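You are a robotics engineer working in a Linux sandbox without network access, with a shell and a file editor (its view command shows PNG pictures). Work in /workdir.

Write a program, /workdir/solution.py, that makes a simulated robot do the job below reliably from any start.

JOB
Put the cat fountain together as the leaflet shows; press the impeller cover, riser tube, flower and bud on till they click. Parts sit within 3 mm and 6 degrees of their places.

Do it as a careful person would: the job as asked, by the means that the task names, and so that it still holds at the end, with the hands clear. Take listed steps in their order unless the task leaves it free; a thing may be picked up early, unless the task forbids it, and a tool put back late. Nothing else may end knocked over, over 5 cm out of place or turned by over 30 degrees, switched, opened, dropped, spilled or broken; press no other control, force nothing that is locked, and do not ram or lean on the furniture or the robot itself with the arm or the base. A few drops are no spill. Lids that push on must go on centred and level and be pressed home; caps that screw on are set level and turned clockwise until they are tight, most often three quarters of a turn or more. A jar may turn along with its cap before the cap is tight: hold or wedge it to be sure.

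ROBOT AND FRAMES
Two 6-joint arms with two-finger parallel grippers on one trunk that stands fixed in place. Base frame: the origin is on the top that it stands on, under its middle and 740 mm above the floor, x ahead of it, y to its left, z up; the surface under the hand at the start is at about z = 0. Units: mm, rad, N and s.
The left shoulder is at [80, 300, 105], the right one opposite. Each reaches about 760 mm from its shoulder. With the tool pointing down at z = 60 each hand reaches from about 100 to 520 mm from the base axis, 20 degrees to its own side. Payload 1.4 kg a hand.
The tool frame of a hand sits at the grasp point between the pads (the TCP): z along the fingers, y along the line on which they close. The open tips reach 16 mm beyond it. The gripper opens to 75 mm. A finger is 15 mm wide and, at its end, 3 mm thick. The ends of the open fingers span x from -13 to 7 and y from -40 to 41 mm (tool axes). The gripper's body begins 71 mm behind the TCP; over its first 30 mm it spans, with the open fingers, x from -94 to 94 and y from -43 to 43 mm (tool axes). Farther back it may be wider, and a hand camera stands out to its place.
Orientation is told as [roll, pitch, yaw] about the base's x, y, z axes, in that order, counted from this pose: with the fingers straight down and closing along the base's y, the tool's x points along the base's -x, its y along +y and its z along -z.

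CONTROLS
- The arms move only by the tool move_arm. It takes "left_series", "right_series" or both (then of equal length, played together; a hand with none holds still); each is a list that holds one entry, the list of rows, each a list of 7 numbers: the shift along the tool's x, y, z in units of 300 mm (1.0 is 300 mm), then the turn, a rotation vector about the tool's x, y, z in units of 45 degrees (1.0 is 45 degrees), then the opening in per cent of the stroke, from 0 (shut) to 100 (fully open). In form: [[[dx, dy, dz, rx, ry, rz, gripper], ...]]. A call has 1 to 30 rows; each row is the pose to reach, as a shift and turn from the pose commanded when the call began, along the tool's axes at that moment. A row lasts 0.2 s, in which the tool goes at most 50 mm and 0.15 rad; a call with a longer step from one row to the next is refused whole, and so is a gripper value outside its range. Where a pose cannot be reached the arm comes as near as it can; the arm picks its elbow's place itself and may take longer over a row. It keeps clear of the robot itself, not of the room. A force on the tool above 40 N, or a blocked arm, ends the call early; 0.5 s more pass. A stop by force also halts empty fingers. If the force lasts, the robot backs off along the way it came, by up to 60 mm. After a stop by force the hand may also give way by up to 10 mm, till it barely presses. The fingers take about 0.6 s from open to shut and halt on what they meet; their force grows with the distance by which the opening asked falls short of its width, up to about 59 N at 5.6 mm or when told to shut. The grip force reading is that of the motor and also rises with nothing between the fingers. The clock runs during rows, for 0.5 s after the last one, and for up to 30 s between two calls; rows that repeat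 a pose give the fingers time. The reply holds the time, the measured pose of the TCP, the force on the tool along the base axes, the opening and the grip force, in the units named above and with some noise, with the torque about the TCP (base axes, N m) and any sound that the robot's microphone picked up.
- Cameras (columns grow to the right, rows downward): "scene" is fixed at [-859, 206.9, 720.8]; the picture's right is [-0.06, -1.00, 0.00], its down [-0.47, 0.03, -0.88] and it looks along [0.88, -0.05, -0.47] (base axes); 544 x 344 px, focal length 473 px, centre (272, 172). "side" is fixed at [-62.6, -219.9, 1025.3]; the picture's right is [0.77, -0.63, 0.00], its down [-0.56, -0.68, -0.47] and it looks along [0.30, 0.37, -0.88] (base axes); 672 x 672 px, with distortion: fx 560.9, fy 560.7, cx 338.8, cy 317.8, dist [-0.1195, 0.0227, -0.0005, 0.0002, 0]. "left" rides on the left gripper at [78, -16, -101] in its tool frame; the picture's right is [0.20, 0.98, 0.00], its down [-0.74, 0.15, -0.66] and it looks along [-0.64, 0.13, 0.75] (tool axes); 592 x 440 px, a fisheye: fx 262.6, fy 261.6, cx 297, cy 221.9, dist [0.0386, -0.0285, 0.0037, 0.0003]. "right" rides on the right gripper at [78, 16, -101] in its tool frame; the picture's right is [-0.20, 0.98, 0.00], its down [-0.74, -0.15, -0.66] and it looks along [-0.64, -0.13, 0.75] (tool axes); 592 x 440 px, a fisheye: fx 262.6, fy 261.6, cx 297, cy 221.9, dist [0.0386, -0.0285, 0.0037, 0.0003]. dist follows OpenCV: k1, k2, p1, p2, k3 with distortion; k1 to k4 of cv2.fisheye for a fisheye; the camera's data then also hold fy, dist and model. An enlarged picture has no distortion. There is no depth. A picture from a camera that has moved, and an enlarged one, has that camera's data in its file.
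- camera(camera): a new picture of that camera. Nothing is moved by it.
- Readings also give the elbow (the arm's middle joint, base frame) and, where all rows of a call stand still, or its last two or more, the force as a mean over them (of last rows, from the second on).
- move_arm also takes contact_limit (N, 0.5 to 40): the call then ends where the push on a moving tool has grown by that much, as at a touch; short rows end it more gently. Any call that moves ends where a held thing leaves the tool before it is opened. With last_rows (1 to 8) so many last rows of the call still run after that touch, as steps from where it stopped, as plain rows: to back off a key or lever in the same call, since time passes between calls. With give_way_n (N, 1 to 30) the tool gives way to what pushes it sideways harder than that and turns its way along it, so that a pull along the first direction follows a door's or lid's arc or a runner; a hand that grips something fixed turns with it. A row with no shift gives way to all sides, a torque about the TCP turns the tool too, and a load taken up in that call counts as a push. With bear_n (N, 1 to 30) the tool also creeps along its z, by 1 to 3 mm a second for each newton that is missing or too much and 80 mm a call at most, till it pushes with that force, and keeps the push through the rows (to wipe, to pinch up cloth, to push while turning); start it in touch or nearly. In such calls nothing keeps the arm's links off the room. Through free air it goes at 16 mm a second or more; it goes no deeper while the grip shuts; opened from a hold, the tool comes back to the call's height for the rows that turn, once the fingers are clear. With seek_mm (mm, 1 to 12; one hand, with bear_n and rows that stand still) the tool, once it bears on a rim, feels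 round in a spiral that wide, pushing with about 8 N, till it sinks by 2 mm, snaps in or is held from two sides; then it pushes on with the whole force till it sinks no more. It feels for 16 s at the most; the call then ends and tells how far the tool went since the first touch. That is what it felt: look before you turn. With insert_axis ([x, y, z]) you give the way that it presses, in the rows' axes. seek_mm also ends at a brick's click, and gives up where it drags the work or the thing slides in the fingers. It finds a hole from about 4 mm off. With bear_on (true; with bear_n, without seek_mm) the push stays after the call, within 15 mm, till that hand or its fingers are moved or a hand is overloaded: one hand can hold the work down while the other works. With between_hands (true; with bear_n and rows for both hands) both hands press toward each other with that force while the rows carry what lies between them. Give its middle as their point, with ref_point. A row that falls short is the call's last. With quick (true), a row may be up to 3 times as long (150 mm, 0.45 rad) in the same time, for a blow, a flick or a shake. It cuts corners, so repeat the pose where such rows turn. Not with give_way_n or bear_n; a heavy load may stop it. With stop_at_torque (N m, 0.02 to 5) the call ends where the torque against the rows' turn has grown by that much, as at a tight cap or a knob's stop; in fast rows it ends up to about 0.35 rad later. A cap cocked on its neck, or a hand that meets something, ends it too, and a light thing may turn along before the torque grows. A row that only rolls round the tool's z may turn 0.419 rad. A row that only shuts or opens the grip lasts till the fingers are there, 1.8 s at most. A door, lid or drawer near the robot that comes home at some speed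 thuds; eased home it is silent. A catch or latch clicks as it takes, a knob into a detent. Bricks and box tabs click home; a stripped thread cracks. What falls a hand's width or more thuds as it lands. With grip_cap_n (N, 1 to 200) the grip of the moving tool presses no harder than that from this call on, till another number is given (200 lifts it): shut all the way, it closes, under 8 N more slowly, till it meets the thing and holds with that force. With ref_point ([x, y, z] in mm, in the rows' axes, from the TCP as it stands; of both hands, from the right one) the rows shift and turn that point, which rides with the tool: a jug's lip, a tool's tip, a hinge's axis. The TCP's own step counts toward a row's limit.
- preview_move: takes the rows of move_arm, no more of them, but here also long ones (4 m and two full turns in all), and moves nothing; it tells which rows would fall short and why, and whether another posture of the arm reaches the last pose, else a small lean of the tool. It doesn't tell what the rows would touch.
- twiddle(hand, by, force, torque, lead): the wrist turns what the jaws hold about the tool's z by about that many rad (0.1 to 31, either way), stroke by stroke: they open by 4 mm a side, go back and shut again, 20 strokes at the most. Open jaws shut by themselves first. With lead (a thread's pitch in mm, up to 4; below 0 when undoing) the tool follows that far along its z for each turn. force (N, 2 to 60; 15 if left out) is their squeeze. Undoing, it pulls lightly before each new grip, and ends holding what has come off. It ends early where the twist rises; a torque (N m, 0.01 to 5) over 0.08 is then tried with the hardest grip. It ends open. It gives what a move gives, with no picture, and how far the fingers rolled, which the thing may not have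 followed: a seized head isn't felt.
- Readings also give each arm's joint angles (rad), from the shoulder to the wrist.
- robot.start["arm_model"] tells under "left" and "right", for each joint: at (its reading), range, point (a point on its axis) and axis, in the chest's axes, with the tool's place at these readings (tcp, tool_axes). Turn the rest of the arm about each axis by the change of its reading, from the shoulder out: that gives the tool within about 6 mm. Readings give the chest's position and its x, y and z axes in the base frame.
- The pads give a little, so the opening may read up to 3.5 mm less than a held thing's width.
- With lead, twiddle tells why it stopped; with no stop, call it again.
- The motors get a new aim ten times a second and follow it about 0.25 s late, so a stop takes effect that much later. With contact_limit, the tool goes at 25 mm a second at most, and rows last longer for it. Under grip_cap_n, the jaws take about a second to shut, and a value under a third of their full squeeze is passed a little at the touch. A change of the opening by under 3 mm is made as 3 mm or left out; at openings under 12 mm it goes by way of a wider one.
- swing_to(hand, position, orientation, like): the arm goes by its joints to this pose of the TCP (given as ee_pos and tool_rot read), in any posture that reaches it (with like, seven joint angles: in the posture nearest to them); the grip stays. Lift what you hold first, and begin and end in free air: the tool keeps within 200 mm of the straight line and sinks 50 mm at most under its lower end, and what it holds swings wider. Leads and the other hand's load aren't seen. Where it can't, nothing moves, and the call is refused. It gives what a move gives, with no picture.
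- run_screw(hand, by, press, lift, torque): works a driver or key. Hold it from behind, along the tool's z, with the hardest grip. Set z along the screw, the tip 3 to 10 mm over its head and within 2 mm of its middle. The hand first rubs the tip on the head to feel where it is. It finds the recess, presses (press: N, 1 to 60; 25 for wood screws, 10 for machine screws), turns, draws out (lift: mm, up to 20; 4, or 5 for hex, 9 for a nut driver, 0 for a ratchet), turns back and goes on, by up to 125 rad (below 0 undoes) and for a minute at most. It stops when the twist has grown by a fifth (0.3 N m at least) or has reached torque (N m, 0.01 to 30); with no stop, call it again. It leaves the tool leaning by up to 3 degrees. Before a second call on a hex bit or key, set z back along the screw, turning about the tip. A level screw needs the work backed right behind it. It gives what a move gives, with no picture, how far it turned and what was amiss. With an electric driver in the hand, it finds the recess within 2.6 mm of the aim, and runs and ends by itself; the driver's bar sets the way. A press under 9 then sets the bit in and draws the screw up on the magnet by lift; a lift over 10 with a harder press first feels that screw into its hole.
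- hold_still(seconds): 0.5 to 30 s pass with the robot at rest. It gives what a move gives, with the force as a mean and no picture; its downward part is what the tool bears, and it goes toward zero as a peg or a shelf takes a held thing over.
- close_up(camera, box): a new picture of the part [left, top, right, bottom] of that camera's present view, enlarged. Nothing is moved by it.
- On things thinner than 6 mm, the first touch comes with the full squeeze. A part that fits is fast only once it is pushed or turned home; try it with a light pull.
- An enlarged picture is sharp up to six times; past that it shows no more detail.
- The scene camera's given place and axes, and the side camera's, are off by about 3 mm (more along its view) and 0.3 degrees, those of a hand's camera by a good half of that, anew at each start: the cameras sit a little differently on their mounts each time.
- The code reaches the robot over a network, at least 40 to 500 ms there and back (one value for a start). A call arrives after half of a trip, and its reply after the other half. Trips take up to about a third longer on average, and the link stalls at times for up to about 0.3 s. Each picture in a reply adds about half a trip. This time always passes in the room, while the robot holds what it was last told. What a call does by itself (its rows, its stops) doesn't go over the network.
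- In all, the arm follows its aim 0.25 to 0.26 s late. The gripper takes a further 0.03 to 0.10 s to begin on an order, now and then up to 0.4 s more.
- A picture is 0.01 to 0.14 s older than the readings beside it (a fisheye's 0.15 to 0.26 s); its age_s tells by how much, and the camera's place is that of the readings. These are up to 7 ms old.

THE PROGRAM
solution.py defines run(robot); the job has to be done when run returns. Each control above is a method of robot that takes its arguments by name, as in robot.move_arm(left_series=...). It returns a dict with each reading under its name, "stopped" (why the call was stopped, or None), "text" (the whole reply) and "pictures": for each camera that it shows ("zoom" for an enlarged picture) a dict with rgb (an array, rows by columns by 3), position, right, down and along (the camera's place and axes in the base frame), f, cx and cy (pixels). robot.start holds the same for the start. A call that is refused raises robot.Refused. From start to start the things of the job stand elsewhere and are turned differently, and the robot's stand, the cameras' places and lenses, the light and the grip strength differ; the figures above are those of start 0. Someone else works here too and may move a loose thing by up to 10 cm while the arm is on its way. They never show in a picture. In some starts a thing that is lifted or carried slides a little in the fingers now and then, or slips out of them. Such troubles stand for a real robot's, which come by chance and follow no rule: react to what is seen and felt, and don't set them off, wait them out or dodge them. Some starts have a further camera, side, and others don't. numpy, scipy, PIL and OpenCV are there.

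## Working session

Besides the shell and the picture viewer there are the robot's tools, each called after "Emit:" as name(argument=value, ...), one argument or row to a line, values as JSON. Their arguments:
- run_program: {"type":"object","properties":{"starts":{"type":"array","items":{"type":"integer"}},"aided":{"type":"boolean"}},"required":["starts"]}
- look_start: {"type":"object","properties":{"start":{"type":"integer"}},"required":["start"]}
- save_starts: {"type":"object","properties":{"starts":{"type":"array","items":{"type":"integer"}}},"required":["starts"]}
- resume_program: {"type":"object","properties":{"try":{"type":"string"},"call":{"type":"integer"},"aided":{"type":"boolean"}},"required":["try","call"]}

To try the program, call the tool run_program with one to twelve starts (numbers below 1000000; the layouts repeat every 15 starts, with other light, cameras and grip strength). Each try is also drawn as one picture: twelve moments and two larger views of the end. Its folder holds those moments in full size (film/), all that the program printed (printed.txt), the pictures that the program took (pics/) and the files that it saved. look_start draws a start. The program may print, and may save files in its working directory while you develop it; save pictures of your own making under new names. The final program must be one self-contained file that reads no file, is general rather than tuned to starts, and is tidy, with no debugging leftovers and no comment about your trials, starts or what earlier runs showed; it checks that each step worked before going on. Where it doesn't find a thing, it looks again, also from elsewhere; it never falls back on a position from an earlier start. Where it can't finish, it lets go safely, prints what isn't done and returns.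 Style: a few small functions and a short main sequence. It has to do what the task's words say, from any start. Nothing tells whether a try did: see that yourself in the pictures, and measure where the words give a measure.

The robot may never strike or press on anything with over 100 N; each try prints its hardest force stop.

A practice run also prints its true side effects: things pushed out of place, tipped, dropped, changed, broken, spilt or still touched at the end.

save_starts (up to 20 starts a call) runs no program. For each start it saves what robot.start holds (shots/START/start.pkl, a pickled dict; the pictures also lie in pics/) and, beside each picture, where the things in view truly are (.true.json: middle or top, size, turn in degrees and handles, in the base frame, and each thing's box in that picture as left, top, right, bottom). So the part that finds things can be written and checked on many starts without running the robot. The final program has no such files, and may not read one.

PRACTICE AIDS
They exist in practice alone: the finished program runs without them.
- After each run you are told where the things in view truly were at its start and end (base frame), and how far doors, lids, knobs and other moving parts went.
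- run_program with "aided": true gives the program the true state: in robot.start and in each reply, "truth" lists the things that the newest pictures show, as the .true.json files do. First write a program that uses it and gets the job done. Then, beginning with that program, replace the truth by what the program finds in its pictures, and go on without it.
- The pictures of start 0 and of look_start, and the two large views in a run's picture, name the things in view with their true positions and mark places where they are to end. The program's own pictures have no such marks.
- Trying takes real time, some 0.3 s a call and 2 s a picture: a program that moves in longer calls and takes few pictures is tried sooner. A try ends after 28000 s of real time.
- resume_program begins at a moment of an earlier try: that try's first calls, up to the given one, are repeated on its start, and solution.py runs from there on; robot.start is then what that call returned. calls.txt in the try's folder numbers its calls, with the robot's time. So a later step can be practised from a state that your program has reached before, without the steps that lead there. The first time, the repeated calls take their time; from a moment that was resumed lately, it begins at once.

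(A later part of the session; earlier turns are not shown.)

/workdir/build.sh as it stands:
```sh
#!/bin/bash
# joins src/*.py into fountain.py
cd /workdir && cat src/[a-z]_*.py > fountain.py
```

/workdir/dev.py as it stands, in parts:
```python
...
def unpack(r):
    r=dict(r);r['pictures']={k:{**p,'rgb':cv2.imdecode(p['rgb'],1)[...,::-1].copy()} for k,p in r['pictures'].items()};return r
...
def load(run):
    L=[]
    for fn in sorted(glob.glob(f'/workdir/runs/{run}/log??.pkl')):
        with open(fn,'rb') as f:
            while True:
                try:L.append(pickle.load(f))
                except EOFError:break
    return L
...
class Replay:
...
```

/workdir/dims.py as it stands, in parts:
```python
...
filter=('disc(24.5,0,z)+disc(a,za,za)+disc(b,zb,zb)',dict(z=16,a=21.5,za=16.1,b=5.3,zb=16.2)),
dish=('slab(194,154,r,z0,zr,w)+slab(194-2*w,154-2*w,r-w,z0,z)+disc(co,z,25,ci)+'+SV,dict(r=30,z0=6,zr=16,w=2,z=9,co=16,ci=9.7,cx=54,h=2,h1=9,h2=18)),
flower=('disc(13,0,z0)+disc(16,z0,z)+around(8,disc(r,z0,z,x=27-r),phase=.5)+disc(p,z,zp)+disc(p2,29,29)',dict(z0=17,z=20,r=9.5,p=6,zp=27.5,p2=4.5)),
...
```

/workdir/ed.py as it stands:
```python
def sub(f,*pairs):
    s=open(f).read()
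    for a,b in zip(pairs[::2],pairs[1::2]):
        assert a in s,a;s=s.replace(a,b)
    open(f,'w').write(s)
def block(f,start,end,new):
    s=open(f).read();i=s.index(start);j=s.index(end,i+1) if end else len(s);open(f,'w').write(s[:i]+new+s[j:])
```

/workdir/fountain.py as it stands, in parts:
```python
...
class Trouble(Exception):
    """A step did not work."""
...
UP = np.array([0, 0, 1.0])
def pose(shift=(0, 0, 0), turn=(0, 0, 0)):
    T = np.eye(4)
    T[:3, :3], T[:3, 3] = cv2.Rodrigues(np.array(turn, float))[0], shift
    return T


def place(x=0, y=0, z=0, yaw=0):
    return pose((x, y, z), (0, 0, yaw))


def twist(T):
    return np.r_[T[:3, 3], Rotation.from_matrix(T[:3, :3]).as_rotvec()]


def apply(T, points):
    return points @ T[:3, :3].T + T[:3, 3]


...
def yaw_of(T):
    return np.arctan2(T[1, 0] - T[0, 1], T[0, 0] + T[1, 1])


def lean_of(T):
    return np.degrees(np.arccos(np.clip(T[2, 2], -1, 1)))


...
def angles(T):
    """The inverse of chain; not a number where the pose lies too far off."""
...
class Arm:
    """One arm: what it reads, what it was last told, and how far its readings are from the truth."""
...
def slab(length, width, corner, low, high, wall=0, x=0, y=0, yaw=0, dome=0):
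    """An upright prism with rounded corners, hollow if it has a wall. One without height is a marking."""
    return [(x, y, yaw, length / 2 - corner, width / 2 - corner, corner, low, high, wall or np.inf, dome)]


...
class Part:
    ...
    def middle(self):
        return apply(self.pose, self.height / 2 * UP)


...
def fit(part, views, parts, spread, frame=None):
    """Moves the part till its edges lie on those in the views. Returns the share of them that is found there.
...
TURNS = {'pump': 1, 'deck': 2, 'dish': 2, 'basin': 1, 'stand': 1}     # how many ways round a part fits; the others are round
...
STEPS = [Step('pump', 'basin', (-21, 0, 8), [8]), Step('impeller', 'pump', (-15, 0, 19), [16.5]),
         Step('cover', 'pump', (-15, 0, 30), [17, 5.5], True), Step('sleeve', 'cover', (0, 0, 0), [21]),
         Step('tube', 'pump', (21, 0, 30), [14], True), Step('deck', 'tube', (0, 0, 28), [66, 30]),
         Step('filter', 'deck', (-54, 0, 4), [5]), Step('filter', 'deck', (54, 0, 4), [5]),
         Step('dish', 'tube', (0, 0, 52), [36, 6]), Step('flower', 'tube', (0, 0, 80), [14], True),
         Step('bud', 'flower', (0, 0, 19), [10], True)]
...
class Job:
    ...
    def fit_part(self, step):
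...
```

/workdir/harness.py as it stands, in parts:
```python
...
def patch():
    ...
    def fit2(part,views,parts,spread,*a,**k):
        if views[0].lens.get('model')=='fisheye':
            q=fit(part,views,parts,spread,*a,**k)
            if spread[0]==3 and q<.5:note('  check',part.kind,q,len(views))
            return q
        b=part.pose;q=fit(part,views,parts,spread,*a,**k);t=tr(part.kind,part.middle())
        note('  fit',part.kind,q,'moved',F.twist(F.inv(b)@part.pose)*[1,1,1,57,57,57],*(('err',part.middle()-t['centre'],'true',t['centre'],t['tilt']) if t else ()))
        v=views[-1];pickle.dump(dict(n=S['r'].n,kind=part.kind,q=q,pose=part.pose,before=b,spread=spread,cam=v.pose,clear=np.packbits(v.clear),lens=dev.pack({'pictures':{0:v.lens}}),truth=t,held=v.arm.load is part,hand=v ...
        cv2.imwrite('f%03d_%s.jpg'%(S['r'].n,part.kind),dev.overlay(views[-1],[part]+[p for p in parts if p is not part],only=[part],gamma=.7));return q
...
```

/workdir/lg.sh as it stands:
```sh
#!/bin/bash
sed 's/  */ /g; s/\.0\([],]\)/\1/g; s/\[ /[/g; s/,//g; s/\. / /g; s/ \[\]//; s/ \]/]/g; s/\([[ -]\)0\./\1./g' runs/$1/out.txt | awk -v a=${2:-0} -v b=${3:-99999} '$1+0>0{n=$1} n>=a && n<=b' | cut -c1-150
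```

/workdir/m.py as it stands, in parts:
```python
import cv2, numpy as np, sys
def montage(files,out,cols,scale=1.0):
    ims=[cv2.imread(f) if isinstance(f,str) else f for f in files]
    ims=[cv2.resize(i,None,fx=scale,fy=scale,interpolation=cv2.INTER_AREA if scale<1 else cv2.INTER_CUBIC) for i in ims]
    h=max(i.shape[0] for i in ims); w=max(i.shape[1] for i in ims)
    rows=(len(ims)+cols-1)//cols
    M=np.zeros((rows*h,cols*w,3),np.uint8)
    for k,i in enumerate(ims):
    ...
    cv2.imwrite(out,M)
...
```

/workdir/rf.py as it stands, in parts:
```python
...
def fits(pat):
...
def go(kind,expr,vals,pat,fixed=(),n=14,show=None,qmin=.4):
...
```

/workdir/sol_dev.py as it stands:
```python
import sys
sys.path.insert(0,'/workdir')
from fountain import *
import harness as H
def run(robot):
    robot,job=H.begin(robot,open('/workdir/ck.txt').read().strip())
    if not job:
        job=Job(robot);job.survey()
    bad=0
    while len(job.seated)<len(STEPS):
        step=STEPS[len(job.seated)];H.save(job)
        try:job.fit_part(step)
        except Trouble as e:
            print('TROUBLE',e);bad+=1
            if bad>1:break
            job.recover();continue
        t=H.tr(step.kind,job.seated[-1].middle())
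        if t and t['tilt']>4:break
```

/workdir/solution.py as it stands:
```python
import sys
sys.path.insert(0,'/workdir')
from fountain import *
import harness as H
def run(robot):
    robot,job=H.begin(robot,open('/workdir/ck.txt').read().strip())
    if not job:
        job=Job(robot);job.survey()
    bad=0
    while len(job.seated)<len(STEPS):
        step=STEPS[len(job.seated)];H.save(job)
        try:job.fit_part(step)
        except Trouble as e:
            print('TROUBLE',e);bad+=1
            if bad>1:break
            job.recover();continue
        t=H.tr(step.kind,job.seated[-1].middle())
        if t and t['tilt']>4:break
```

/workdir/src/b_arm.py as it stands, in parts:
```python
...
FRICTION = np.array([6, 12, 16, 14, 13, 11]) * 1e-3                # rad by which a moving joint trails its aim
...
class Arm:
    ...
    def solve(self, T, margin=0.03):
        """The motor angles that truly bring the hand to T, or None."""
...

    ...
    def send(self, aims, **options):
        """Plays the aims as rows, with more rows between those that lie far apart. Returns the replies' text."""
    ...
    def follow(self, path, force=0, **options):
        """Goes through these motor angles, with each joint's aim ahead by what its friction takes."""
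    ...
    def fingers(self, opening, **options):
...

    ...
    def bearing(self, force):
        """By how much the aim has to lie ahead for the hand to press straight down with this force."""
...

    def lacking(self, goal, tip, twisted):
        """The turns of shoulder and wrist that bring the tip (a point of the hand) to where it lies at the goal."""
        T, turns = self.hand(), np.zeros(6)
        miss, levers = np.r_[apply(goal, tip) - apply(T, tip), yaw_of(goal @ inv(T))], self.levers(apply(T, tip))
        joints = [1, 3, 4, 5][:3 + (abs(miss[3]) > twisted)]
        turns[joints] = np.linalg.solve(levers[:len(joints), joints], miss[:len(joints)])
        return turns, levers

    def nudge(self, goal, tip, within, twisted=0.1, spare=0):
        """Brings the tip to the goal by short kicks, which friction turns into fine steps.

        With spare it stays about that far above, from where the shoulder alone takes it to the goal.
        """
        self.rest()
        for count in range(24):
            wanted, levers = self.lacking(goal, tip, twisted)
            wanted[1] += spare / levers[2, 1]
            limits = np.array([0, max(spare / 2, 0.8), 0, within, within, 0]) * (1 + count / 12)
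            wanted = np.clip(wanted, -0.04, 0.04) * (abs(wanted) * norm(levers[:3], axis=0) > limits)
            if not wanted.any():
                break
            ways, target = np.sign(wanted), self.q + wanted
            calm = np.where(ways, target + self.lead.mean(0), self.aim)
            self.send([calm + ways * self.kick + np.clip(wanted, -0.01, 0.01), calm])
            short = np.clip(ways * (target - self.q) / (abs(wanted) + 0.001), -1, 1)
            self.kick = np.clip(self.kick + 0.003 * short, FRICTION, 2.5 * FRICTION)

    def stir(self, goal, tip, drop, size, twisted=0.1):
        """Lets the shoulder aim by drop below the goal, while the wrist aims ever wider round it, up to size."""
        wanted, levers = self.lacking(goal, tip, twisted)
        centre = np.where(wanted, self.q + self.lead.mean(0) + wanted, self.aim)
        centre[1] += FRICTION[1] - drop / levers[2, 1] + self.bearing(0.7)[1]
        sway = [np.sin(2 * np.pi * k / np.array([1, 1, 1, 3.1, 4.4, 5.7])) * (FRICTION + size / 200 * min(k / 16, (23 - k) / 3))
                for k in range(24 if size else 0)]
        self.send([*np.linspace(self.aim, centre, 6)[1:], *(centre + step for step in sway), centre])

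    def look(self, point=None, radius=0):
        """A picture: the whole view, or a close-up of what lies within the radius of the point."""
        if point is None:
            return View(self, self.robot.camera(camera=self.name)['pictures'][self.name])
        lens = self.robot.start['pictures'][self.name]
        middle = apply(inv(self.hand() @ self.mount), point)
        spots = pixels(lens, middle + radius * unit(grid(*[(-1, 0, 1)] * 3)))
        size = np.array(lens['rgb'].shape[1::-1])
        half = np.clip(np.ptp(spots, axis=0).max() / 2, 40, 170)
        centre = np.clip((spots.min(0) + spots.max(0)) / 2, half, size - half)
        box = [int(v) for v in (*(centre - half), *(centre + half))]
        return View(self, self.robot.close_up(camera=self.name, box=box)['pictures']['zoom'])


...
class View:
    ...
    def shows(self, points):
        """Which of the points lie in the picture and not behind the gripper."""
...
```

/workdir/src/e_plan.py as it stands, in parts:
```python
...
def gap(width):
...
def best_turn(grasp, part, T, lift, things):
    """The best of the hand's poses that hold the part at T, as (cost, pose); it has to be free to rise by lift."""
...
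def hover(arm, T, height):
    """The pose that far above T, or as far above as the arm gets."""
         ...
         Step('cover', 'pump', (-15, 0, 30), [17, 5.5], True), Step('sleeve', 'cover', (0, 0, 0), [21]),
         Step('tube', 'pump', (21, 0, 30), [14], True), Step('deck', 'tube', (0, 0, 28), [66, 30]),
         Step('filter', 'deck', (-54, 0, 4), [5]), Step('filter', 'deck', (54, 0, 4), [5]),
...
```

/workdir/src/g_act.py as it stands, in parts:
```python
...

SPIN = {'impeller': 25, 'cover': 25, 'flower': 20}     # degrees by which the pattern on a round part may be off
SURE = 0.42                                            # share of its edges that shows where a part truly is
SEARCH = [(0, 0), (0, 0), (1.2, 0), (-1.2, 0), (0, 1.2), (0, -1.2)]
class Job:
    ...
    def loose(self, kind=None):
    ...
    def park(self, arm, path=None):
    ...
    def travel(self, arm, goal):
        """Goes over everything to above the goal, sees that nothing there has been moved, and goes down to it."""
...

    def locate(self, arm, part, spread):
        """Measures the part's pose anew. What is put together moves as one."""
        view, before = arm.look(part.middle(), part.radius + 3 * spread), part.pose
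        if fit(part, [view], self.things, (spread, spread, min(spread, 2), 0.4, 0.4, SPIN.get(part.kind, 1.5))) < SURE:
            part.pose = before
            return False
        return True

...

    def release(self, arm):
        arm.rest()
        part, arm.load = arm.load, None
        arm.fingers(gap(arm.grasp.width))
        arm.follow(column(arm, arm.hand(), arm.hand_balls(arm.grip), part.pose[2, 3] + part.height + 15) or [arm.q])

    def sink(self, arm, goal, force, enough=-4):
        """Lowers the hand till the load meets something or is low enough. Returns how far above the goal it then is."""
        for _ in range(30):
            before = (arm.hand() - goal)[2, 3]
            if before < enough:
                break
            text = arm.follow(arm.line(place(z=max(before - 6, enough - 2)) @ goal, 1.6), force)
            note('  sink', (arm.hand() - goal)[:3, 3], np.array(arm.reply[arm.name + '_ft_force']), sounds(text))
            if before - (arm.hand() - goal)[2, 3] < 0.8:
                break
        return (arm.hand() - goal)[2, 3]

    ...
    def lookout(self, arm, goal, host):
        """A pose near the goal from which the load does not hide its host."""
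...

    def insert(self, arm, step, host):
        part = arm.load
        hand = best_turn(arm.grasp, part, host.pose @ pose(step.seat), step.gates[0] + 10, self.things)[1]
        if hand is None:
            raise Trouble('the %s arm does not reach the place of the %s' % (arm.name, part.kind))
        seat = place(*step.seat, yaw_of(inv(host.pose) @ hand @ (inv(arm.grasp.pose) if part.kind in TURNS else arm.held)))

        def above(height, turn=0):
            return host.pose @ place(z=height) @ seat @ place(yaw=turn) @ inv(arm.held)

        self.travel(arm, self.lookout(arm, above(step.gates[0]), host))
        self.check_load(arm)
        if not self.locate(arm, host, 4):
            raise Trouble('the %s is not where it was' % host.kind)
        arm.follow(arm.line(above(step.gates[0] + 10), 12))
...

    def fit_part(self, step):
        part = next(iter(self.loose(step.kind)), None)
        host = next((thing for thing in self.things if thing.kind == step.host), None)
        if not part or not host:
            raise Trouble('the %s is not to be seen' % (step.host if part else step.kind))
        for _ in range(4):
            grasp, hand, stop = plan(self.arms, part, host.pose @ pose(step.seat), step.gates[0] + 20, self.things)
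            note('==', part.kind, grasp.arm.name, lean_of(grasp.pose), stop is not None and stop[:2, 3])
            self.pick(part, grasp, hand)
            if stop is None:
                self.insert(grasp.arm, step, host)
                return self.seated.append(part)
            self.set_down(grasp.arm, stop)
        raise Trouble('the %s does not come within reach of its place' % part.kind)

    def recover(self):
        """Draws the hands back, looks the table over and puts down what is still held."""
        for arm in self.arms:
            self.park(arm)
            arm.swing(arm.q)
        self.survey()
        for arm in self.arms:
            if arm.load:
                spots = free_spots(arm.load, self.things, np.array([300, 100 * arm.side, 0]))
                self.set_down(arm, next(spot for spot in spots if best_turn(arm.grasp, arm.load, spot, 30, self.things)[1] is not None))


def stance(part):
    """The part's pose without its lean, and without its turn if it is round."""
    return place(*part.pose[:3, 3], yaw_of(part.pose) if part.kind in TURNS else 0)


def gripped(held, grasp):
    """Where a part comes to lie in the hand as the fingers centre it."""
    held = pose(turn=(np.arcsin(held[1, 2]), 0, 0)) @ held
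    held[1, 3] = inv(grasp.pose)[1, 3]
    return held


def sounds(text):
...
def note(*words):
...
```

Emit:
resume_program(
  try="021_start35",
  call=158,
  aided=true,
)

```text
start 35: the program ran to its end; ended at 589 s after 153 calls; force stops 0; side effects: cf deck is still touched; picture: runs/024_start35/film.png
truly, at the start (base frame, mm): fountain basin middle [214.0, 209.0, 48.0], turned -98.0 degrees; fountain pump middle [460.0, 369.0, 22.0], turned 25.0 degrees; pump impeller middle [382.0, 245.0, 14.0], turned 31.0 degrees; sponge sleeve middle [403.0, 685.0, 12.0], turned 78.0 degrees; filter deck middle [308.0, 443.0, 11.0], turned -97.0 degrees; carbon filter middle [408.0, -161.0, 8.0], turned -43.0 degrees; carbon filter middle [360.0, -275.0, 8.0], turned -1.0 degrees; drinking dish middle [164.0, -12.0, 13.0], turned -10.0 degrees; impeller cover middle [413.0, 297.0, 11.0], turned -152.0 degrees; riser tube middle [416.0, 3.0, 53.0], turned -75.0 degrees; flower spout middle [298.0, 592.0, 15.0], turned -20.0 degrees; flower bud middle [334.0, -159.0, 9.0], turned 126.0 degrees; leaflet middle [628.0, 274.0, 133.0], turned -93.0 degrees; drying stand middle [408.0, 34.0, 12.0], turned -75.0 degrees
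truly, at the end (base frame, mm): fountain basin middle [214.0, 209.0, 48.0], turned -98.0 degrees; fountain pump middle [216.0, 230.0, 30.0], turned -98.0 degrees; sponge sleeve middle [218.0, 244.0, 50.0], turned -68.0 degrees; filter deck middle [318.0, 344.0, 154.0], turned 82.0 degrees; carbon filter middle [408.0, -161.0, 8.0], turned -43.0 degrees; carbon filter middle [360.0, -275.0, 8.0], turned -1.0 degrees; drinking dish middle [164.0, -12.0, 13.0], turned -10.0 degrees; impeller cover middle [218.0, 245.0, 49.0], turned 97.0 degrees; riser tube middle [213.0, 210.0, 85.0], turned -67.0 degrees; flower spout middle [298.0, 592.0, 15.0], turned -20.0 degrees; flower bud middle [334.0, -159.0, 9.0], turned 126.0 degrees; leaflet middle [628.0, 274.0, 133.0], turned -93.0 degrees; drying stand middle [410.0, 33.0, 12.0], turned -74.0 degrees
```

```bash
cd /workdir && ./lg.sh 024_start35 170 | grep -v held | sed 's/ moved.*err/ err/'; ls runs/024_start35/*.jpg | tail -12 | xargs -n1 basename | tr '\n' ' '
```

```text
172 gripped 41.3 [2.6 .4 1.9]
174 fit sleeve .85 err [-4.4 .4 -2.2] true [404 686 48] 1
179 fit sleeve .79 err [-0 -1.4 1.5] true [216 246 114] 1
180 fit cover .79 err [-.1 -.8 2.4] true [218 245 49] 0
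183 fit cover .77 err [.1 -.6 2.4] true [218 245 49] 0
186 dip 21 0 0 0 [.1 -.4 -3.4] [-4.2 -.8 0]
187 sink [0 -.1 15.3] [1.8 -2.5 6.2]
188 sink [-.2 -.1 9.2] [-1 -2.5 6.2]
189 sink [-.4 .3 4.3] [1.4 .5 4.9]
190 sink [-.3 -0 -.9] [.1 0 5.7]
191 sink [-.6 .1 -5.6] [-.2 -1.1 5.4]
195 fit sleeve .87 err [.4 -1.9 1.9] true [218 245 50] 0
195 == tube left 12.0 False
199 fit tube .86 err [.7 -1.3 -1.5] true [416 3 53] 0
201 fit tube .9 err [.9 -1 -1.2] true [416 3 53] 0
221 gripped 17.0 [.7 .8 -1.6]
223 fit tube .87 err [1 -1.3 -.9] true [417 3 86] 1
227 fit tube .81 err [-.5 -2.5 1.5] true [211 210 140] 0
228 fit pump .78 err [-1 -1.5 2.1] true [216 230 30] 0
231 fit pump .72 err [-1.5 -2.1 2.4] true [216 230 30] 0
235 dip 14 0 0 0 [1.7 -.7 -5.3] [-2.5 .1 -.3]
236 sink [.5 .4 1.2] [4.8 -.4 3.1]
237 sink [-.2 0 .6] [1.1 -1.2 7.5]
238 press 12 [-.8 .4 -1.5 .1 .2 -0] [-1.9 .7 14.8]
239 press 20 [-1.4 -.5 -1.9 -.2 -.1 .1] [.8 .6 21.3] ['heard: snap']
243 fit tube .88 err [-1.1 -2.4 1.2] true [213 210 85] 0
243 == deck left 6.0 False
247 fit deck .89 err [-1.5 .5 .6] true [308 443 11] 0
249 fit deck .82 err [-1.8 1.1 .2] true [308 443 11] 0
253 gripped 31.1 [.6 -.3 -.2]
255 fit deck .82 err [-2 1.5 1.1] true [308 442 37] 1
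260 fit deck .76 err [0 -.5 1.8] true [287 358 155] 0
261 fit tube .87 err [-1 -2.5 .7] true [213 210 85] 0
TROUBLE the left arm does not reach
290 sink [-0 .7 -.2] [-.8 1.5 4.8]
291 sink [0 1 -.7] [.9 1.7 6.3]
294 == deck left 6.0 False
298 fit deck .87 err [-1.4 -1.6 -.1] true [371 428 11] 0
300 fit deck .79 err [-1.5 -1.5 -.4] true [371 428 11] 0
303 gripped 31.1 [-.1 .1 .1]
305 fit deck .8 err [-1.1 -1.2 1.1] true [371 428 36] 1
310 fit deck .76 err [-.3 -1.3 1.1] true [318 344 154] 0
311 fit tube .85 err [-1.1 -2.8 .7] true [213 210 85] 0
TROUBLE the left arm does not reach
f231_pump.jpg f243_tube.jpg f247_deck.jpg f249_deck.jpg f255_deck.jpg f260_deck.jpg f261_tube.jpg f298_deck.jpg f300_deck.jpg f305_deck.jpg f310_deck.jpg f311_tube.jpg 
```

```bash
cd /workdir && export OMP_NUM_THREADS=1; ./lg.sh 024_start35 243 262 | cut -c1-70; cat > rp.py <<'E'
# replays a logged run from one of its checkpoints: job=at(run,n)
import dev,harness as H,glob,numpy as np
from fountain import *
import fountain as F
def at(run,n):
    R=dev.Replay(run);H.S['r']=R;job,_,R.truth,st=H.U(open(f'runs/{run}/ck{n:03d}.pkl','rb')).load()
    first=min(int(f.split('ck')[-1][:-4]) for f in glob.glob(f'runs/{run}/ck*.pkl')) if R.start['time_s']>0 else 0
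    R.n=n-first;R.start=dev.unpack(st);return job
E
python - <<'E'
from rp import *
job=at('024_start35',243)
L=Arm.line
def line(s,g,step=20):
    print(twist(g),angles(inv(s.base)@g)-s.offsets);return L(s,g,step)
Arm.line=line
try:job.fit_part(STEPS[5])
except Trouble as e:print(e)
E
```

```text
243 fit tube .88 moved [-.5 -0 -1.1 -.2 -.1 0] err [-1.1 -2.4 1.2] tru
243 == deck left 6.0 False
247 fit deck .89 moved [1.1 .6 1 -.2 .3 -0] err [-1.5 .5 .6] true [308
249 fit deck .82 moved [.6 .4 -.3 0 0 0] err [-1.8 1.1 .2] true [308 4
253 gripped 31.1 [.6 -.3 -.2]
255 fit deck .82 moved [-.1 -.2 .6 -.6 -.4 0] err [-2 1.5 1.1] true [3
255 held [.2 -.3 .5 .7 -.2 -0]
260 fit deck .76 moved [-.1 -0 -.1 -.1 .1 -.1] err [0 -.5 1.8] true [2
260 held [0 -.1 -.1 -0 -.2 -.1]
261 fit tube .87 moved [.2 .1 -.5 -.1 -.1 -0] err [-1 -2.5 .7] true [2
TROUBLE the left arm does not reach
[306.05 444.09  28.61  -0.05  -0.1   -0.9 ] [ 0.48  0.09  0.53 -0.7  -0.13 -1.35]
[305.83 444.04  56.15  -0.06  -0.09  -0.91] [ 0.47  0.07  0.44 -0.57 -0.13 -1.35]
[212.12 207.18 168.08   0.09  -0.06   2.22] [-0.48 -0.46  0.42  0.07 -0.    2.73]
the left arm does not reach
```

```bash
cd /workdir && export OMP_NUM_THREADS=1; python - <<'E'
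from ed import *
sub('src/g_act.py',"        seat = place(*step.seat, yaw_of(inv(host.pose) @ hand @ (inv(arm.grasp.pose) if part.kind in TURNS else arm.held)))\n",
"""        yaw = yaw_of(inv(host.pose) @ hand @ arm.held)
        seat = place(*step.seat, np.pi * round(yaw / np.pi) if part.kind in TURNS else yaw)
""","enough=-4","enough=-2.5")
sub('sol_dev.py','bad>1','bad>0')
E
./build.sh; cp sol_dev.py solution.py; echo 024_start35/ck243.pkl > ck.txt; head -3 runs/024_start35/calls.txt; tail -1 runs/024_start35/calls.txt
```

```text
1 1.0 s swing_to
2 3.8 s move_arm
3 4.8 s swing_to
311 589.2 s close_up
```

Emit:
resume_program(
  try="024_start35",
  call=243,
  aided=true,
)

```text
start 35: the program ran to its end; ended at 863 s after 200 calls; force stops 0; side effects: cf dish is still touched; picture: runs/025_start35/film.png
truly, at the start (base frame, mm): fountain basin middle [214.0, 209.0, 48.0], turned -98.0 degrees; fountain pump middle [460.0, 369.0, 22.0], turned 25.0 degrees; pump impeller middle [382.0, 245.0, 14.0], turned 31.0 degrees; sponge sleeve middle [403.0, 685.0, 12.0], turned 78.0 degrees; filter deck middle [308.0, 443.0, 11.0], turned -97.0 degrees; carbon filter middle [408.0, -161.0, 8.0], turned -43.0 degrees; carbon filter middle [360.0, -275.0, 8.0], turned -1.0 degrees; drinking dish middle [164.0, -12.0, 13.0], turned -10.0 degrees; impeller cover middle [413.0, 297.0, 11.0], turned -152.0 degrees; riser tube middle [416.0, 3.0, 53.0], turned -75.0 degrees; flower spout middle [298.0, 592.0, 15.0], turned -20.0 degrees; flower bud middle [334.0, -159.0, 9.0], turned 126.0 degrees; leaflet middle [628.0, 274.0, 133.0], turned -93.0 degrees; drying stand middle [408.0, 34.0, 12.0], turned -75.0 degrees
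truly, at the end (base frame, mm): fountain basin middle [214.0, 209.0, 48.0], turned -98.0 degrees; fountain pump middle [217.0, 230.0, 30.0], turned -98.0 degrees; sponge sleeve middle [219.0, 244.0, 50.0], turned -67.0 degrees; filter deck middle [215.0, 209.0, 77.0], turned -98.0 degrees; carbon filter middle [208.0, 155.0, 78.0], turned 23.0 degrees; carbon filter middle [222.0, 264.0, 78.0], turned -70.0 degrees; drinking dish middle [215.0, 210.0, 109.0], turned 89.0 degrees; impeller cover middle [219.0, 245.0, 49.0], turned 97.0 degrees; riser tube middle [214.0, 209.0, 85.0], turned -68.0 degrees; flower spout middle [298.0, 592.0, 15.0], turned -20.0 degrees; flower bud middle [334.0, -159.0, 9.0], turned 126.0 degrees; drying stand middle [410.0, 33.0, 12.0], turned -74.0 degrees; leaflet middle [628.0, 274.0, 133.0], turned -93.0 degrees
```

```bash
cd /workdir; ./lg.sh 025_start35 256 | grep -v held | sed 's/ moved.*err/ err/' | head -90
```

```text
259 fit deck .78 err [.1 -.5 1.7] true [305 208 155] 1
260 fit tube .93 err [-.6 -1.4 .7] true [213 210 85] 0
264 dip 66 0 0 0 [1 -.5 -2.8] [-3.2 2.8 .1]
265 sink [.1 .2 63.1] [3.9 -.6 8.9]
266 fit deck .81 err [-.5 -1.3 1.9] true [213 210 139] 0
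271 dip 66 0 0 0 [2.3 -2.2 -3.1] [-3.5 2.3 2.9]
272 dip 66 0 0 3 [2.4 -2.2 -3.2] [-2.4 1.2 4.7]
273 dip 66 0 0 6 [2 -2 -3.8] [-1.7 1.3 7.1]
274 dip 66 0 0 9 [2.6 -2.6 -10.7] [1.3 .7 2.3]
281 dip 30 0 0 0 [1.7 -.5 .6] [-4.3 1.3 2.3]
282 dip 30 0 0 3 [2.6 -.4 -1] [-3 .4 3.6]
283 dip 30 0 0 6 [2.4 .3 -2.3] [-2.5 -2.1 5]
284 sink [.6 .8 26.6] [1.5 -4.4 7.7]
285 sink [.7 .8 26] [-2.3 -1.9 7.5]
286 fit deck .8 err [-.8 -1.2 2.2] true [214 211 102] 3
296 dip 30 0 0 0 [2.1 -2.1 -9.8] [-3.7 .5 -2.3]
297 sink [-.4 .5 16.5] [3.5 -1.7 1.2]
298 sink [-1.1 .7 8.2] [3.5 -2.5 2.8]
299 sink [-.5 .5 6] [2.3 -.7 7.2]
300 sink [-.5 .2 5.6] [-.8 -1.4 11.3]
304 fit deck .84 err [-.6 -2.2 2.3] true [215 209 77] 0
304 == filter right 6.0 [320 50.]
309 fit filter .79 err [1.8 -.3 .3] true [360 -275 8] 0
311 fit filter .75 err [1.8 -.2 .5] true [360 -275 8] 0
314 gripped 48.1 [-.6 -.3 -.7]
316 fit filter .7 err [1.8 .4 .8] true [359 -276 35] 1
321 sink [.1 -0 2.3] [-1 -.8 2.4]
322 sink [-.3 -1 -.9] [3.1 3.7 6.6]
323 sink [-.4 -1.1 -1] [4.8 5.4 7]
326 == filter left .0 False
332 fit filter .76 err [.4 -1.5 -.7] true [319 49 8] 0
334 fit filter .72 err [-.1 -2.4 -1.3] true [319 49 8] 0
339 gripped 48.1 [.4 .7 1]
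341 fit filter .7 err [.9 -1.4 .5] true [318 49 33] 0
346 fit filter .69 err [-.2 -1.9 1.1] true [222 262 125] 1
347 fit deck .73 err [.1 -1.8 3] true [215 209 77] 0
350 fit deck .68 err [.3 -1 2.7] true [215 209 77] 0
359 dip 5 0 0 0 [-.5 .4 -4.1] [-3.4 -.9 -1.6]
360 sink [-.9 .3 -1.2] [1.2 -2.4 7.3]
361 sink [-.9 .5 -1.6] [-1.4 -1.1 9]
365 fit filter .74 err [-.4 -1.1 1.8] true [222 264 78] 0
365 == filter right 18.0 False
371 fit filter .78 err [1.7 -.4 .1] true [408 -161 8] 0
373 fit filter .76 err [1.6 0 .1] true [408 -161 8] 0
376 gripped 48.1 [.2 .4 .4]
378 fit filter .69 err [2.3 .7 .7] true [407 -161 34] 1
382 fit filter .71 err [-1.1 .1 -1.2] true [210 155 136] 1
383 fit deck .78 err [-.6 -1 -1] true [215 209 77] 0
386 fit deck .66 err [-.7 -.5 .1] true [215 209 77] 0
395 dip 5 0 0 0 [-.2 .3 -.4] [-2.3 -7 .4]
396 dip 5 0 0 3 [.7 .4 -3.5] [-.4 -.4 1.4]
397 sink [.6 -.1 -.6] [2.7 9.6 6.8]
398 sink [.8 -0 -.6] [3.5 9.9 8.2]
402 fit filter .78 err [-.7 -.1 -1.4] true [208 155 78] 0
402 == dish left 6.0 False
409 fit dish .79 err [.3 -2.9 -0] true [164 -12 13] 0
411 fit dish .76 err [.9 -2.7 -.4] true [164 -12 13] 0
415 gripped 30.2 [-0 -0 .4]
417 fit dish .77 err [1.3 -2.9 1.6] true [163 -10 35] 1
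422 fit dish .76 err [-.5 .1 1.7] true [304 208 147] 0
423 fit tube .95 err [-.4 -1.1 1.1] true [214 209 85] 0
428 dip 36 0 0 0 [1.7 -.9 -4.8] [-.8 2.4 -1.1]
429 sink [1.2 0 26.6] [3.9 -2.1 1.5]
439 dip 6 0 0 0 [1.6 -.8 -.2] [-4.3 2.5 1.7]
440 dip 6 0 0 3 [1.5 -.9 -.1] [.7 2.4 5.5]
441 dip 6 0 0 6 [1.5 -.9 -.4] [-1.4 3.5 6.5]
442 dip 6 0 0 9 [.9 -.7 -.4] [-1.6 2.6 6.2]
443 fit dish .35 err [-2.2 -3 .1] true [215 210 109] 0
443 fit dish .36 err [-2.4 -2.9 .4] true [215 210 109] 0
TROUBLE the dish has shifted in the fingers
```

```bash
cd /workdir && cat > tt.py <<'E'
# truth changes over a run: tt.py RUN a b kinds...
import sys,dev,glob,numpy as np
last={};L=dev.load(sys.argv[1]);a,b=map(int,sys.argv[2:4])
first=min(int(f.split('ck')[-1][:-4]) for f in glob.glob(f'runs/{sys.argv[1]}/ck*.pkl')) if L[0][2]['time_s']>0 else 0
for k,(n,kw,r) in enumerate(L,first):
    o=[]
    if isinstance(r,str):print(k,n,'REFUSED',r);continue
    x=[l for l in r.get('text','').split('\n') if l and not l.startswith(('left_','right_','chest','time','left joints','right joints'))]
    if n in('move_arm','swing_to') and x:o+=x
    for t in r.get('truth') or []:
        m=dev.NAMES[t['name']];s='%s %d %d %d y%d t%d'%(m,*t['centre'],t['yaw'],t['tilt'])
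        if m in sys.argv[4:] and s not in last.get(m,[])[-1-(m=='filter'):]:o.append(s);last[m]=last.get(m,[])+[s]
    if o and a<=k<=b:print(k,*o,end=' | ')
print()
E
python tt.py 025_start35 243 304 deck tube; python tt.py 025_start35 402 444 dish;  ./lg.sh 025_start35 402 423; python m.py v/a.png 3 0.9 runs/025_start35/f{409_dish,422_dish,443_dish,259_deck,286_deck,260_tube}.jpg
```

```text
243 deck 308 443 11 y-97 t0 tube 213 210 85 y-67 t0 | 254 deck 308 443 38 y-97 t1 | 256 deck 304 208 171 y-98 t0 | 258 deck 305 208 155 y-98 t1 | 261 deck 213 210 151 y-98 t0 | 262 deck 212 211 145 y-98 t0 | 263 deck 213 211 145 y-98 t0 | 264 deck 214 210 139 y-98 t3 | 265 deck 213 210 139 y-98 t0 | 267 deck 213 210 143 y-98 t0 | 268 deck 213 210 144 y-98 t0 | 269 deck 215 209 140 y-98 t1 | 270 deck 214 209 144 y-98 t0 | 271 deck 215 209 139 y-98 t3 | 272 deck 215 209 139 y-98 t4 tube 213 210 85 y-68 t0 | 273 deck 214 209 138 y-98 t5 | 274 deck 215 208 131 y-98 t7 tube 214 209 85 y-67 t0 | 275 deck 214 210 108 y-98 t0 | 276 deck 214 210 109 y-98 t0 | 280 tube 214 209 85 y-68 t0 | 281 deck 215 210 107 y-98 t2 tube 214 209 85 y-67 t0 | 282 deck 215 210 105 y-98 t5 tube 215 210 86 y-67 t1 | 283 deck 215 211 104 y-98 t4 tube 215 210 86 y-68 t1 | 284 deck 214 211 102 y-98 t3 tube 214 211 86 y-68 t1 | 287 deck 213 210 107 y-98 t0 tube 214 210 85 y-68 t0 | 288 deck 213 210 107 y-99 t0 | 289 deck 214 209 104 y-99 t2 | 290 deck 215 209 104 y-99 t2 tube 214 209 85 y-68 t0 | 292 deck 215 208 104 y-99 t2 | 294 deck 215 208 104 y-98 t2 | 296 deck 214 209 96 y-99 t5 | 297 deck 215 209 88 y-98 t2 | 298 deck 214 209 79 y-98 t1 | 299 deck 215 209 77 y-98 t0 | 
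415 dish 163 -12 13 y-10 t0 | 416 dish 163 -10 35 y-10 t1 | 418 dish 304 208 166 y81 t1 | 419 dish 304 208 166 y82 t1 | 421 dish 304 208 147 y82 t0 | 424 dish 214 212 148 y82 t0 | 425 dish 215 211 141 y82 t1 | 427 dish 214 210 141 y82 t1 | 428 dish 214 210 134 y90 t6 | 429 dish 215 210 129 y90 t3 | 430 dish 214 210 112 y90 t2 | 439 dish 215 210 109 y89 t0 | 440 dish 215 209 109 y89 t0 | 442 dish 215 210 109 y89 t0 | 
402 fit filter .78 moved [.1 -.8 -1.4 -.1 .3 -.1] err [-.7 -.1 -1.4] true [208 155 78] 0
402 == dish left 6.0 False
409 fit dish .79 moved [-.9 2 -1.9 -.1 -.2 .4] err [.3 -2.9 -0] true [164 -12 13] 0
411 fit dish .76 moved [-.5 -.3 -.4 -.2 -.2 .1] err [.9 -2.7 -.4] true [164 -12 13] 0
415 gripped 30.2 [-0 -0 .4]
417 fit dish .77 moved [.1 -.4 .7 -.1 -.4 0] err [1.3 -2.9 1.6] true [163 -10 35] 1
417 held [-.3 -.1 .7 -.4 -0 .1]
422 fit dish .76 moved [-.1 1 -.9 1.1 0 0] err [-.5 .1 1.7] true [304 208 147] 0
422 held [.3 .2 -.9 .3 -1.1 -0]
423 fit tube .95 moved [.4 1.4 .4 .1 .2 -0] err [-.4 -1.1 1.1] true [214 209 85] 0
```

View /workdir/v/a.png

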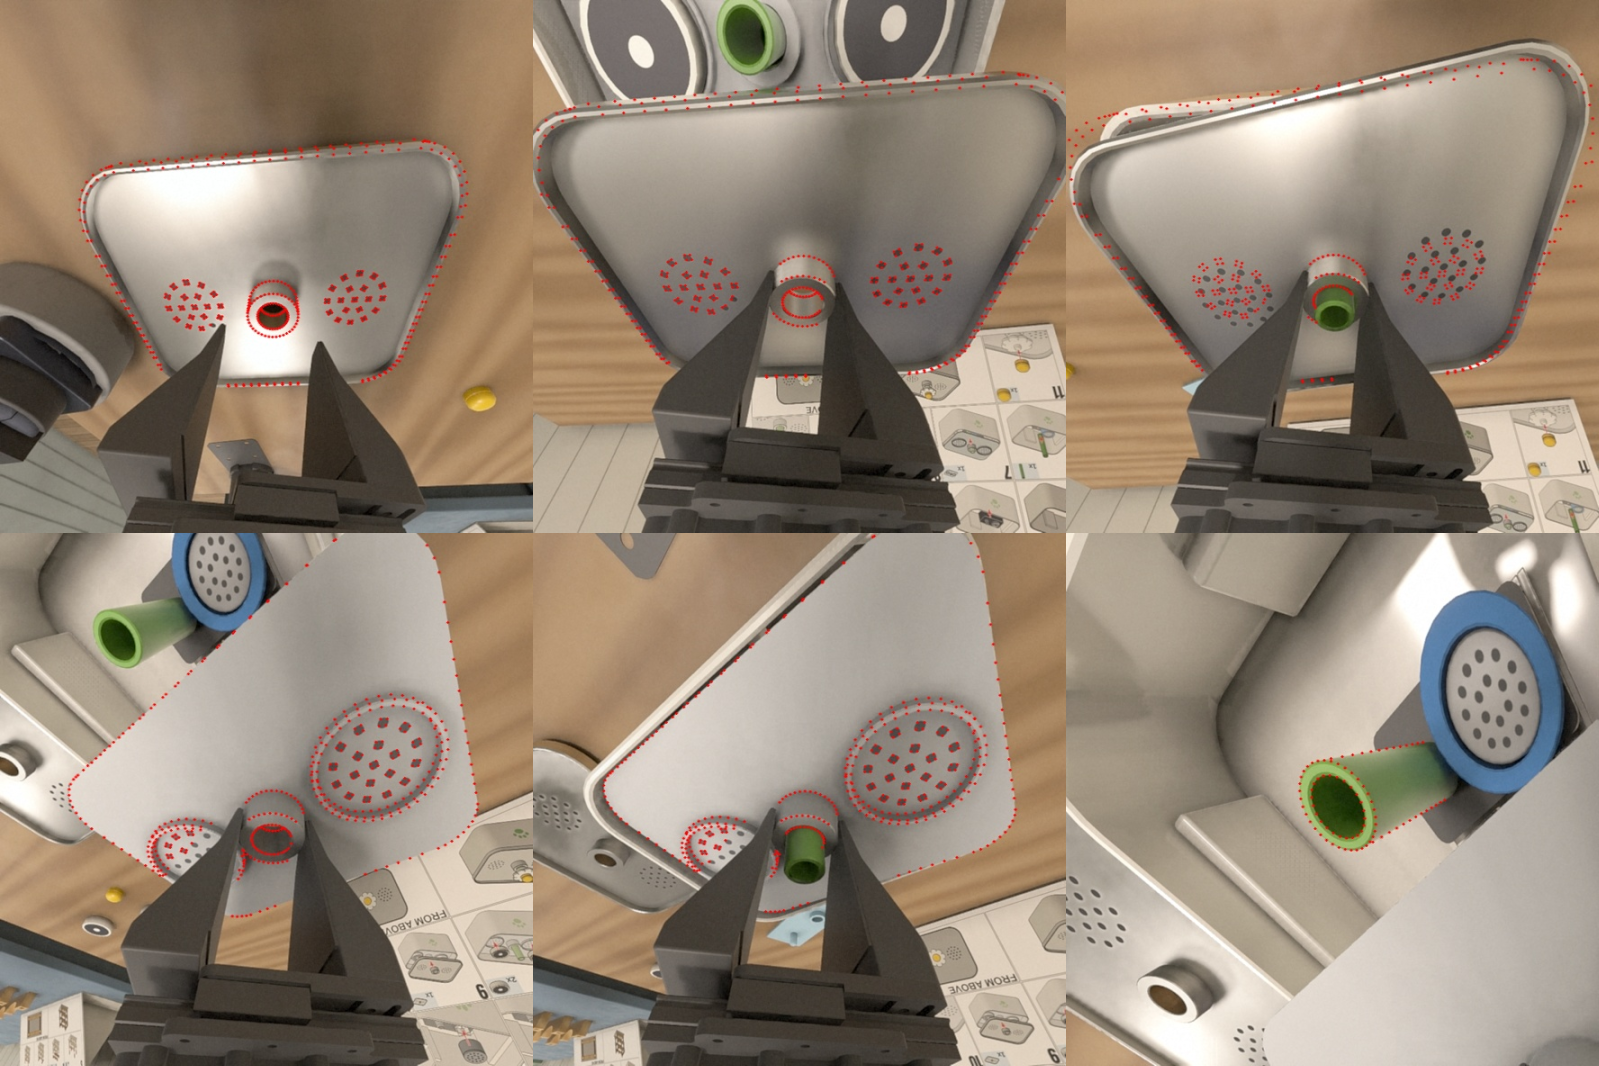

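```bash
cd /workdir && export OMP_NUM_THREADS=1
python - <<'E'
from ed import *
block('src/b_arm.py','    def lacking(','    def nudge(','''    def holding(self, T):
        """The hand's pose with its load at T."""
        return T @ inv(self.held)

    def lacking(self, goal, tip, twisted):
        """The joints' turns that bring the tip (a point of the hand) to where it lies at the goal.

        Foot and elbow move too coarsely to take part, unless the hand would lean without them.
        """
        T, turns = self.hand(), (self.line(goal)[-1] - self.q) * [1, 0, 1, 0, 0, 0]
        miss, levers = np.r_[apply(goal, tip) - apply(T, tip), yaw_of(goal @ inv(T))], self.levers(apply(T, tip))
        turns *= abs(turns) > 0.008
        joints = [1, 3, 4, 5][:3 + (abs(miss[3]) > twisted)]
        turns[joints] = np.linalg.solve(levers[:len(joints), joints], (miss - levers @ turns)[:len(joints)])
        return turns, levers

''')
block('src/b_arm.py','    def stir(','    def look(','''    def stir(self, goal, tip, size, twisted):
        """Lets the shoulder bear down past the goal; with a size, where it is, as the wrist aims ever wider about."""
        wanted, levers = self.lacking(goal, tip, twisted)
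        wanted[1] = wanted[1] * (size == 0) - (1 if size else 3) / levers[2, 1] + FRICTION[1]
        centre = self.q + self.lead.mean(0) + wanted + self.bearing(2 if size else 0.7)
        sway = [np.sin(2 * np.pi * k / np.array([1, 1, 1, 3.1, 4.4, 5.7])) * (FRICTION + size / 200 * min(k / 16, (23 - k) / 3))
                for k in range(24 if size else 0)]
        self.send([*np.linspace(self.aim, centre, 3 if size else 6)[1:], *(centre + step for step in sway), centre])

''')
sub('src/e_plan.py',"[66, 30]","[62, 30]","[36, 6]","[33, 6]")
sub('src/g_act.py',"'flower': 20}  ","'flower': 20, 'tube': 0}")
block('src/g_act.py','    def locate(','    def release(','''    def locate(self, arm, part, spread, lean=0.4):
        """Measures the part's pose anew, if it shows. What is put together moves as one."""
        view, before = arm.look(part.middle(), part.radius + 3 * spread), part.at(part.pose)
        if lean_of(part.pose) < 2:
            part.pose = place(*part.pose[:3, 3], yaw_of(part.pose))
        if fit(part, [view], self.things, (spread, spread, min(spread, 2), lean, lean, SPIN.get(part.kind, 1.5))) < SURE:
            part.pose = before.pose
            return False
        whole = self.loose('basin') + self.seated
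        move = part.pose @ inv(before.pose) if part.kind == 'basin' else pose(part.middle() - before.middle())
        for other in whole if part in whole else ():
            other.pose = other.pose if other is part else move @ other.pose
        return True

    def pick(self, part, grasp, hand):
        arm, planned = grasp.arm, part.pose

        def goal():
            return (part.pose if part.kind in TURNS else unspun(part.pose, planned)) @ inv(planned) @ hand

        arm.grip = gap(grasp.width)
        self.travel(arm, hover(arm, hand, max(part.height + 30 - grasp.pose[2, 3], 35)))
        if not self.locate(arm, part, 4):
            raise Trouble('the %s is not where it was' % part.kind)
        arm.follow(arm.line(place(z=2) @ goal(), 6))
        self.locate(arm, part, 1.5)
        arm.nudge(goal(), -8 * UP, 0.8)
        arm.fingers(0, grip_cap_n=grasp.force)
        note('gripped', arm.opening, twist(inv(goal()) @ arm.hand())[:3])
        if not 0.6 * grasp.width < arm.opening < grasp.width + 4:
            raise Trouble('the fingers did not get hold of the %s' % part.kind)
        arm.load, arm.grasp, arm.held = part, grasp, gripped(inv(arm.hand()) @ part.pose, grasp)
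        arm.follow(arm.line(hover(arm, arm.hand(), 30), 6))

    def check_load(self, arm):
        """Measures how the part lies in the fingers."""
        part, before = arm.load, arm.held
        view = arm.look(part.middle(), part.radius + 8)
        if part.kind == 'sleeve':
            view.pose = arm.hand() @ np.diag([1, arm.grasp.width / arm.opening, 1, 1]) @ inv(arm.hand()) @ view.pose
        fits = []
        for spread in (1.5, 1, 1.5, 0.5, 2.5, 2), (4, 1, 4, 2, 8, 8):
            if not fits or fits[0][0] < 0.65:
                twin = part.at(part.pose)
                others = [thing for thing in self.things if thing.kind == 'basin']
                fits.append((fit(twin, [view], others, spread, arm.hand() @ place(z=-8)), twin.pose))
        share, T = max(fits, key=lambda found: found[0])
        if share < SURE:
            raise Trouble('the %s has shifted in the fingers' % part.kind)
        part.pose, arm.held = T, inv(arm.hand()) @ T
        note('held', twist(arm.held @ inv(before)) * [1, 1, 1, 57, 57, 57])

''')
block('src/g_act.py','    def insert(','    def fit_part(','''    def thread(self, arm, mouth, depth):
        """Brings the load past a rim that it meets at this pose. Returns by how much it had to go aside."""
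        part, bias = arm.load, np.zeros(3)
        twisted = 0.006 if part.kind in TURNS else 0.1
        for dx, dy in SEARCH:
            aside = pose(bias + (dx, dy, 0))
            goal, tip = arm.holding(aside @ mouth), arm.held[:3, 3]
            arm.nudge(goal, tip, 0.3, twisted, 3)
            for size in (0, 5, 9):
                before = (arm.hand() - goal)[2, 3] if size else -1
                arm.stir(goal, tip, size, twisted)
                note('  dip', dx, dy, size, (part.pose - mouth)[:3, 3], lean_of(part.pose), np.array(arm.reply[arm.name + '_ft_force']))
                if (arm.hand() - goal)[2, 3] < before - 0.7 and self.sink(arm, goal, 2, -depth) < -depth:
                    return aside
            self.check_load(arm)
            ray, height = part.pose[:3, 3] - (arm.hand() @ arm.mount)[:3, 3], (part.pose - mouth)[2, 3]
            if height < -depth:
                return aside
            bias = ray / ray[2] * np.clip(height, -2, 2) / 2
            arm.follow(arm.line(arm.holding(place(z=max(height, 0) + 5) @ mouth), 2))
        raise Trouble('the %s does not go into its place' % part.kind)

    def press(self, arm, goal):
        """Presses ever harder till the part clicks."""
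        for force in (14, 21, 27, 32):
            text = arm.follow(arm.line(place(z=(arm.hand() - goal)[2, 3] - 2) @ goal, 1.5), force)
            note('  press', force, twist(inv(goal) @ arm.hand()) * [1, 1, 1, 57, 57, 57], np.array(arm.reply[arm.name + '_ft_force']), sounds(text))
            if 'snap' in text or 'click' in text:
                return True
        return False

    def insert(self, arm, step, host):
        part = arm.load
        hand = best_turn(arm.grasp, part, host.pose @ pose(step.seat), step.gates[0] + 10, self.things)[1]
        if hand is None:
            raise Trouble('the %s arm does not reach the place of the %s' % (arm.name, part.kind))
        yaw = yaw_of(inv(host.pose) @ hand @ arm.held)

        def seat(height):
            return host.pose @ place(z=height) @ place(*step.seat, np.pi * round(yaw / np.pi) if part.kind in TURNS else yaw)

        self.travel(arm, self.lookout(arm, arm.holding(seat(step.gates[0])), host))
        self.check_load(arm)
        if part.kind in ('deck', 'dish'):
            basin = self.loose('basin')[0]
            self.locate(arm, basin, 3)
            host.pose = unspun(host.pose, basin.pose)
        if not self.locate(arm, host, 4):
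            raise Trouble('the %s is not where it was' % host.kind)
        arm.follow(arm.line(arm.holding(seat(step.gates[0] + 10)), 12))
        for gate in step.gates:
            arm.follow(arm.line(arm.holding(seat(gate + 4)), 2))
            if host.kind != 'tube':
                self.locate(arm, host, 0.7)
            aside = self.thread(arm, seat(gate), min(5, 0.6 * gate))
        self.sink(arm, arm.holding(aside @ seat(0)), 2)
        fast = not step.clicks or self.press(arm, arm.holding(aside @ seat(0)))
        self.release(arm)
        found = self.locate(arm, part, 2, 1.5)
        off = inv(seat(0)) @ part.pose
        note('off', twist(off) * [1, 1, 1, 57, 57, 57])
        if not (fast and found and norm(off[:3, 3]) < 4 and lean_of(off) < 4 and (part.kind not in TURNS or abs(yaw_of(off)) < 0.07)):
            raise Trouble('the %s does not sit in its place' % part.kind)

''')
block('src/g_act.py','def stance(','def gripped(','''def unspun(T, like):
    """The pose turned about its own z till it is most like the other."""
    return T @ place(yaw=-yaw_of(inv(like) @ T))


''')
sub('src/g_act.py',"""        for arm in self.arms:
            self.park(arm)
            arm.swing""","""        for arm in self.arms:
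            if not arm.load and not arm.grip:
                arm.fingers(min(arm.opening + 18, 75))
            self.park(arm)
            arm.swing""")
sub('harness.py',"held=v.arm.load is part","held=bool(a)")
E
./build.sh; python - <<'E'
from rf import *
ims=go('dish',dims.M['dish'][0].replace('slab(194,154,','slab(L,W,').replace('194-2*w,154-2*w','L-2*w,W-2*w'),{**dims.M['dish'][1],'L':192,'W':152,'r':32,'h':1.8,'z':9.3},'025*',fixed=('cx',))
m.montage(ims,'v/a.png',3)
E
```

```text
dish 4 q0.76 r=30.03(0.18) z0=5.84(0.49) zr=15.93(0.18) w=1.96(0.04) z=9.24(0.10) co=15.68(0.06) ci=10.02(0.06) h=1.71(0.03) h1=8.95(0.07) h2=17.95(0.06) L=191.83(0.32) W=151.98(0.16)
```

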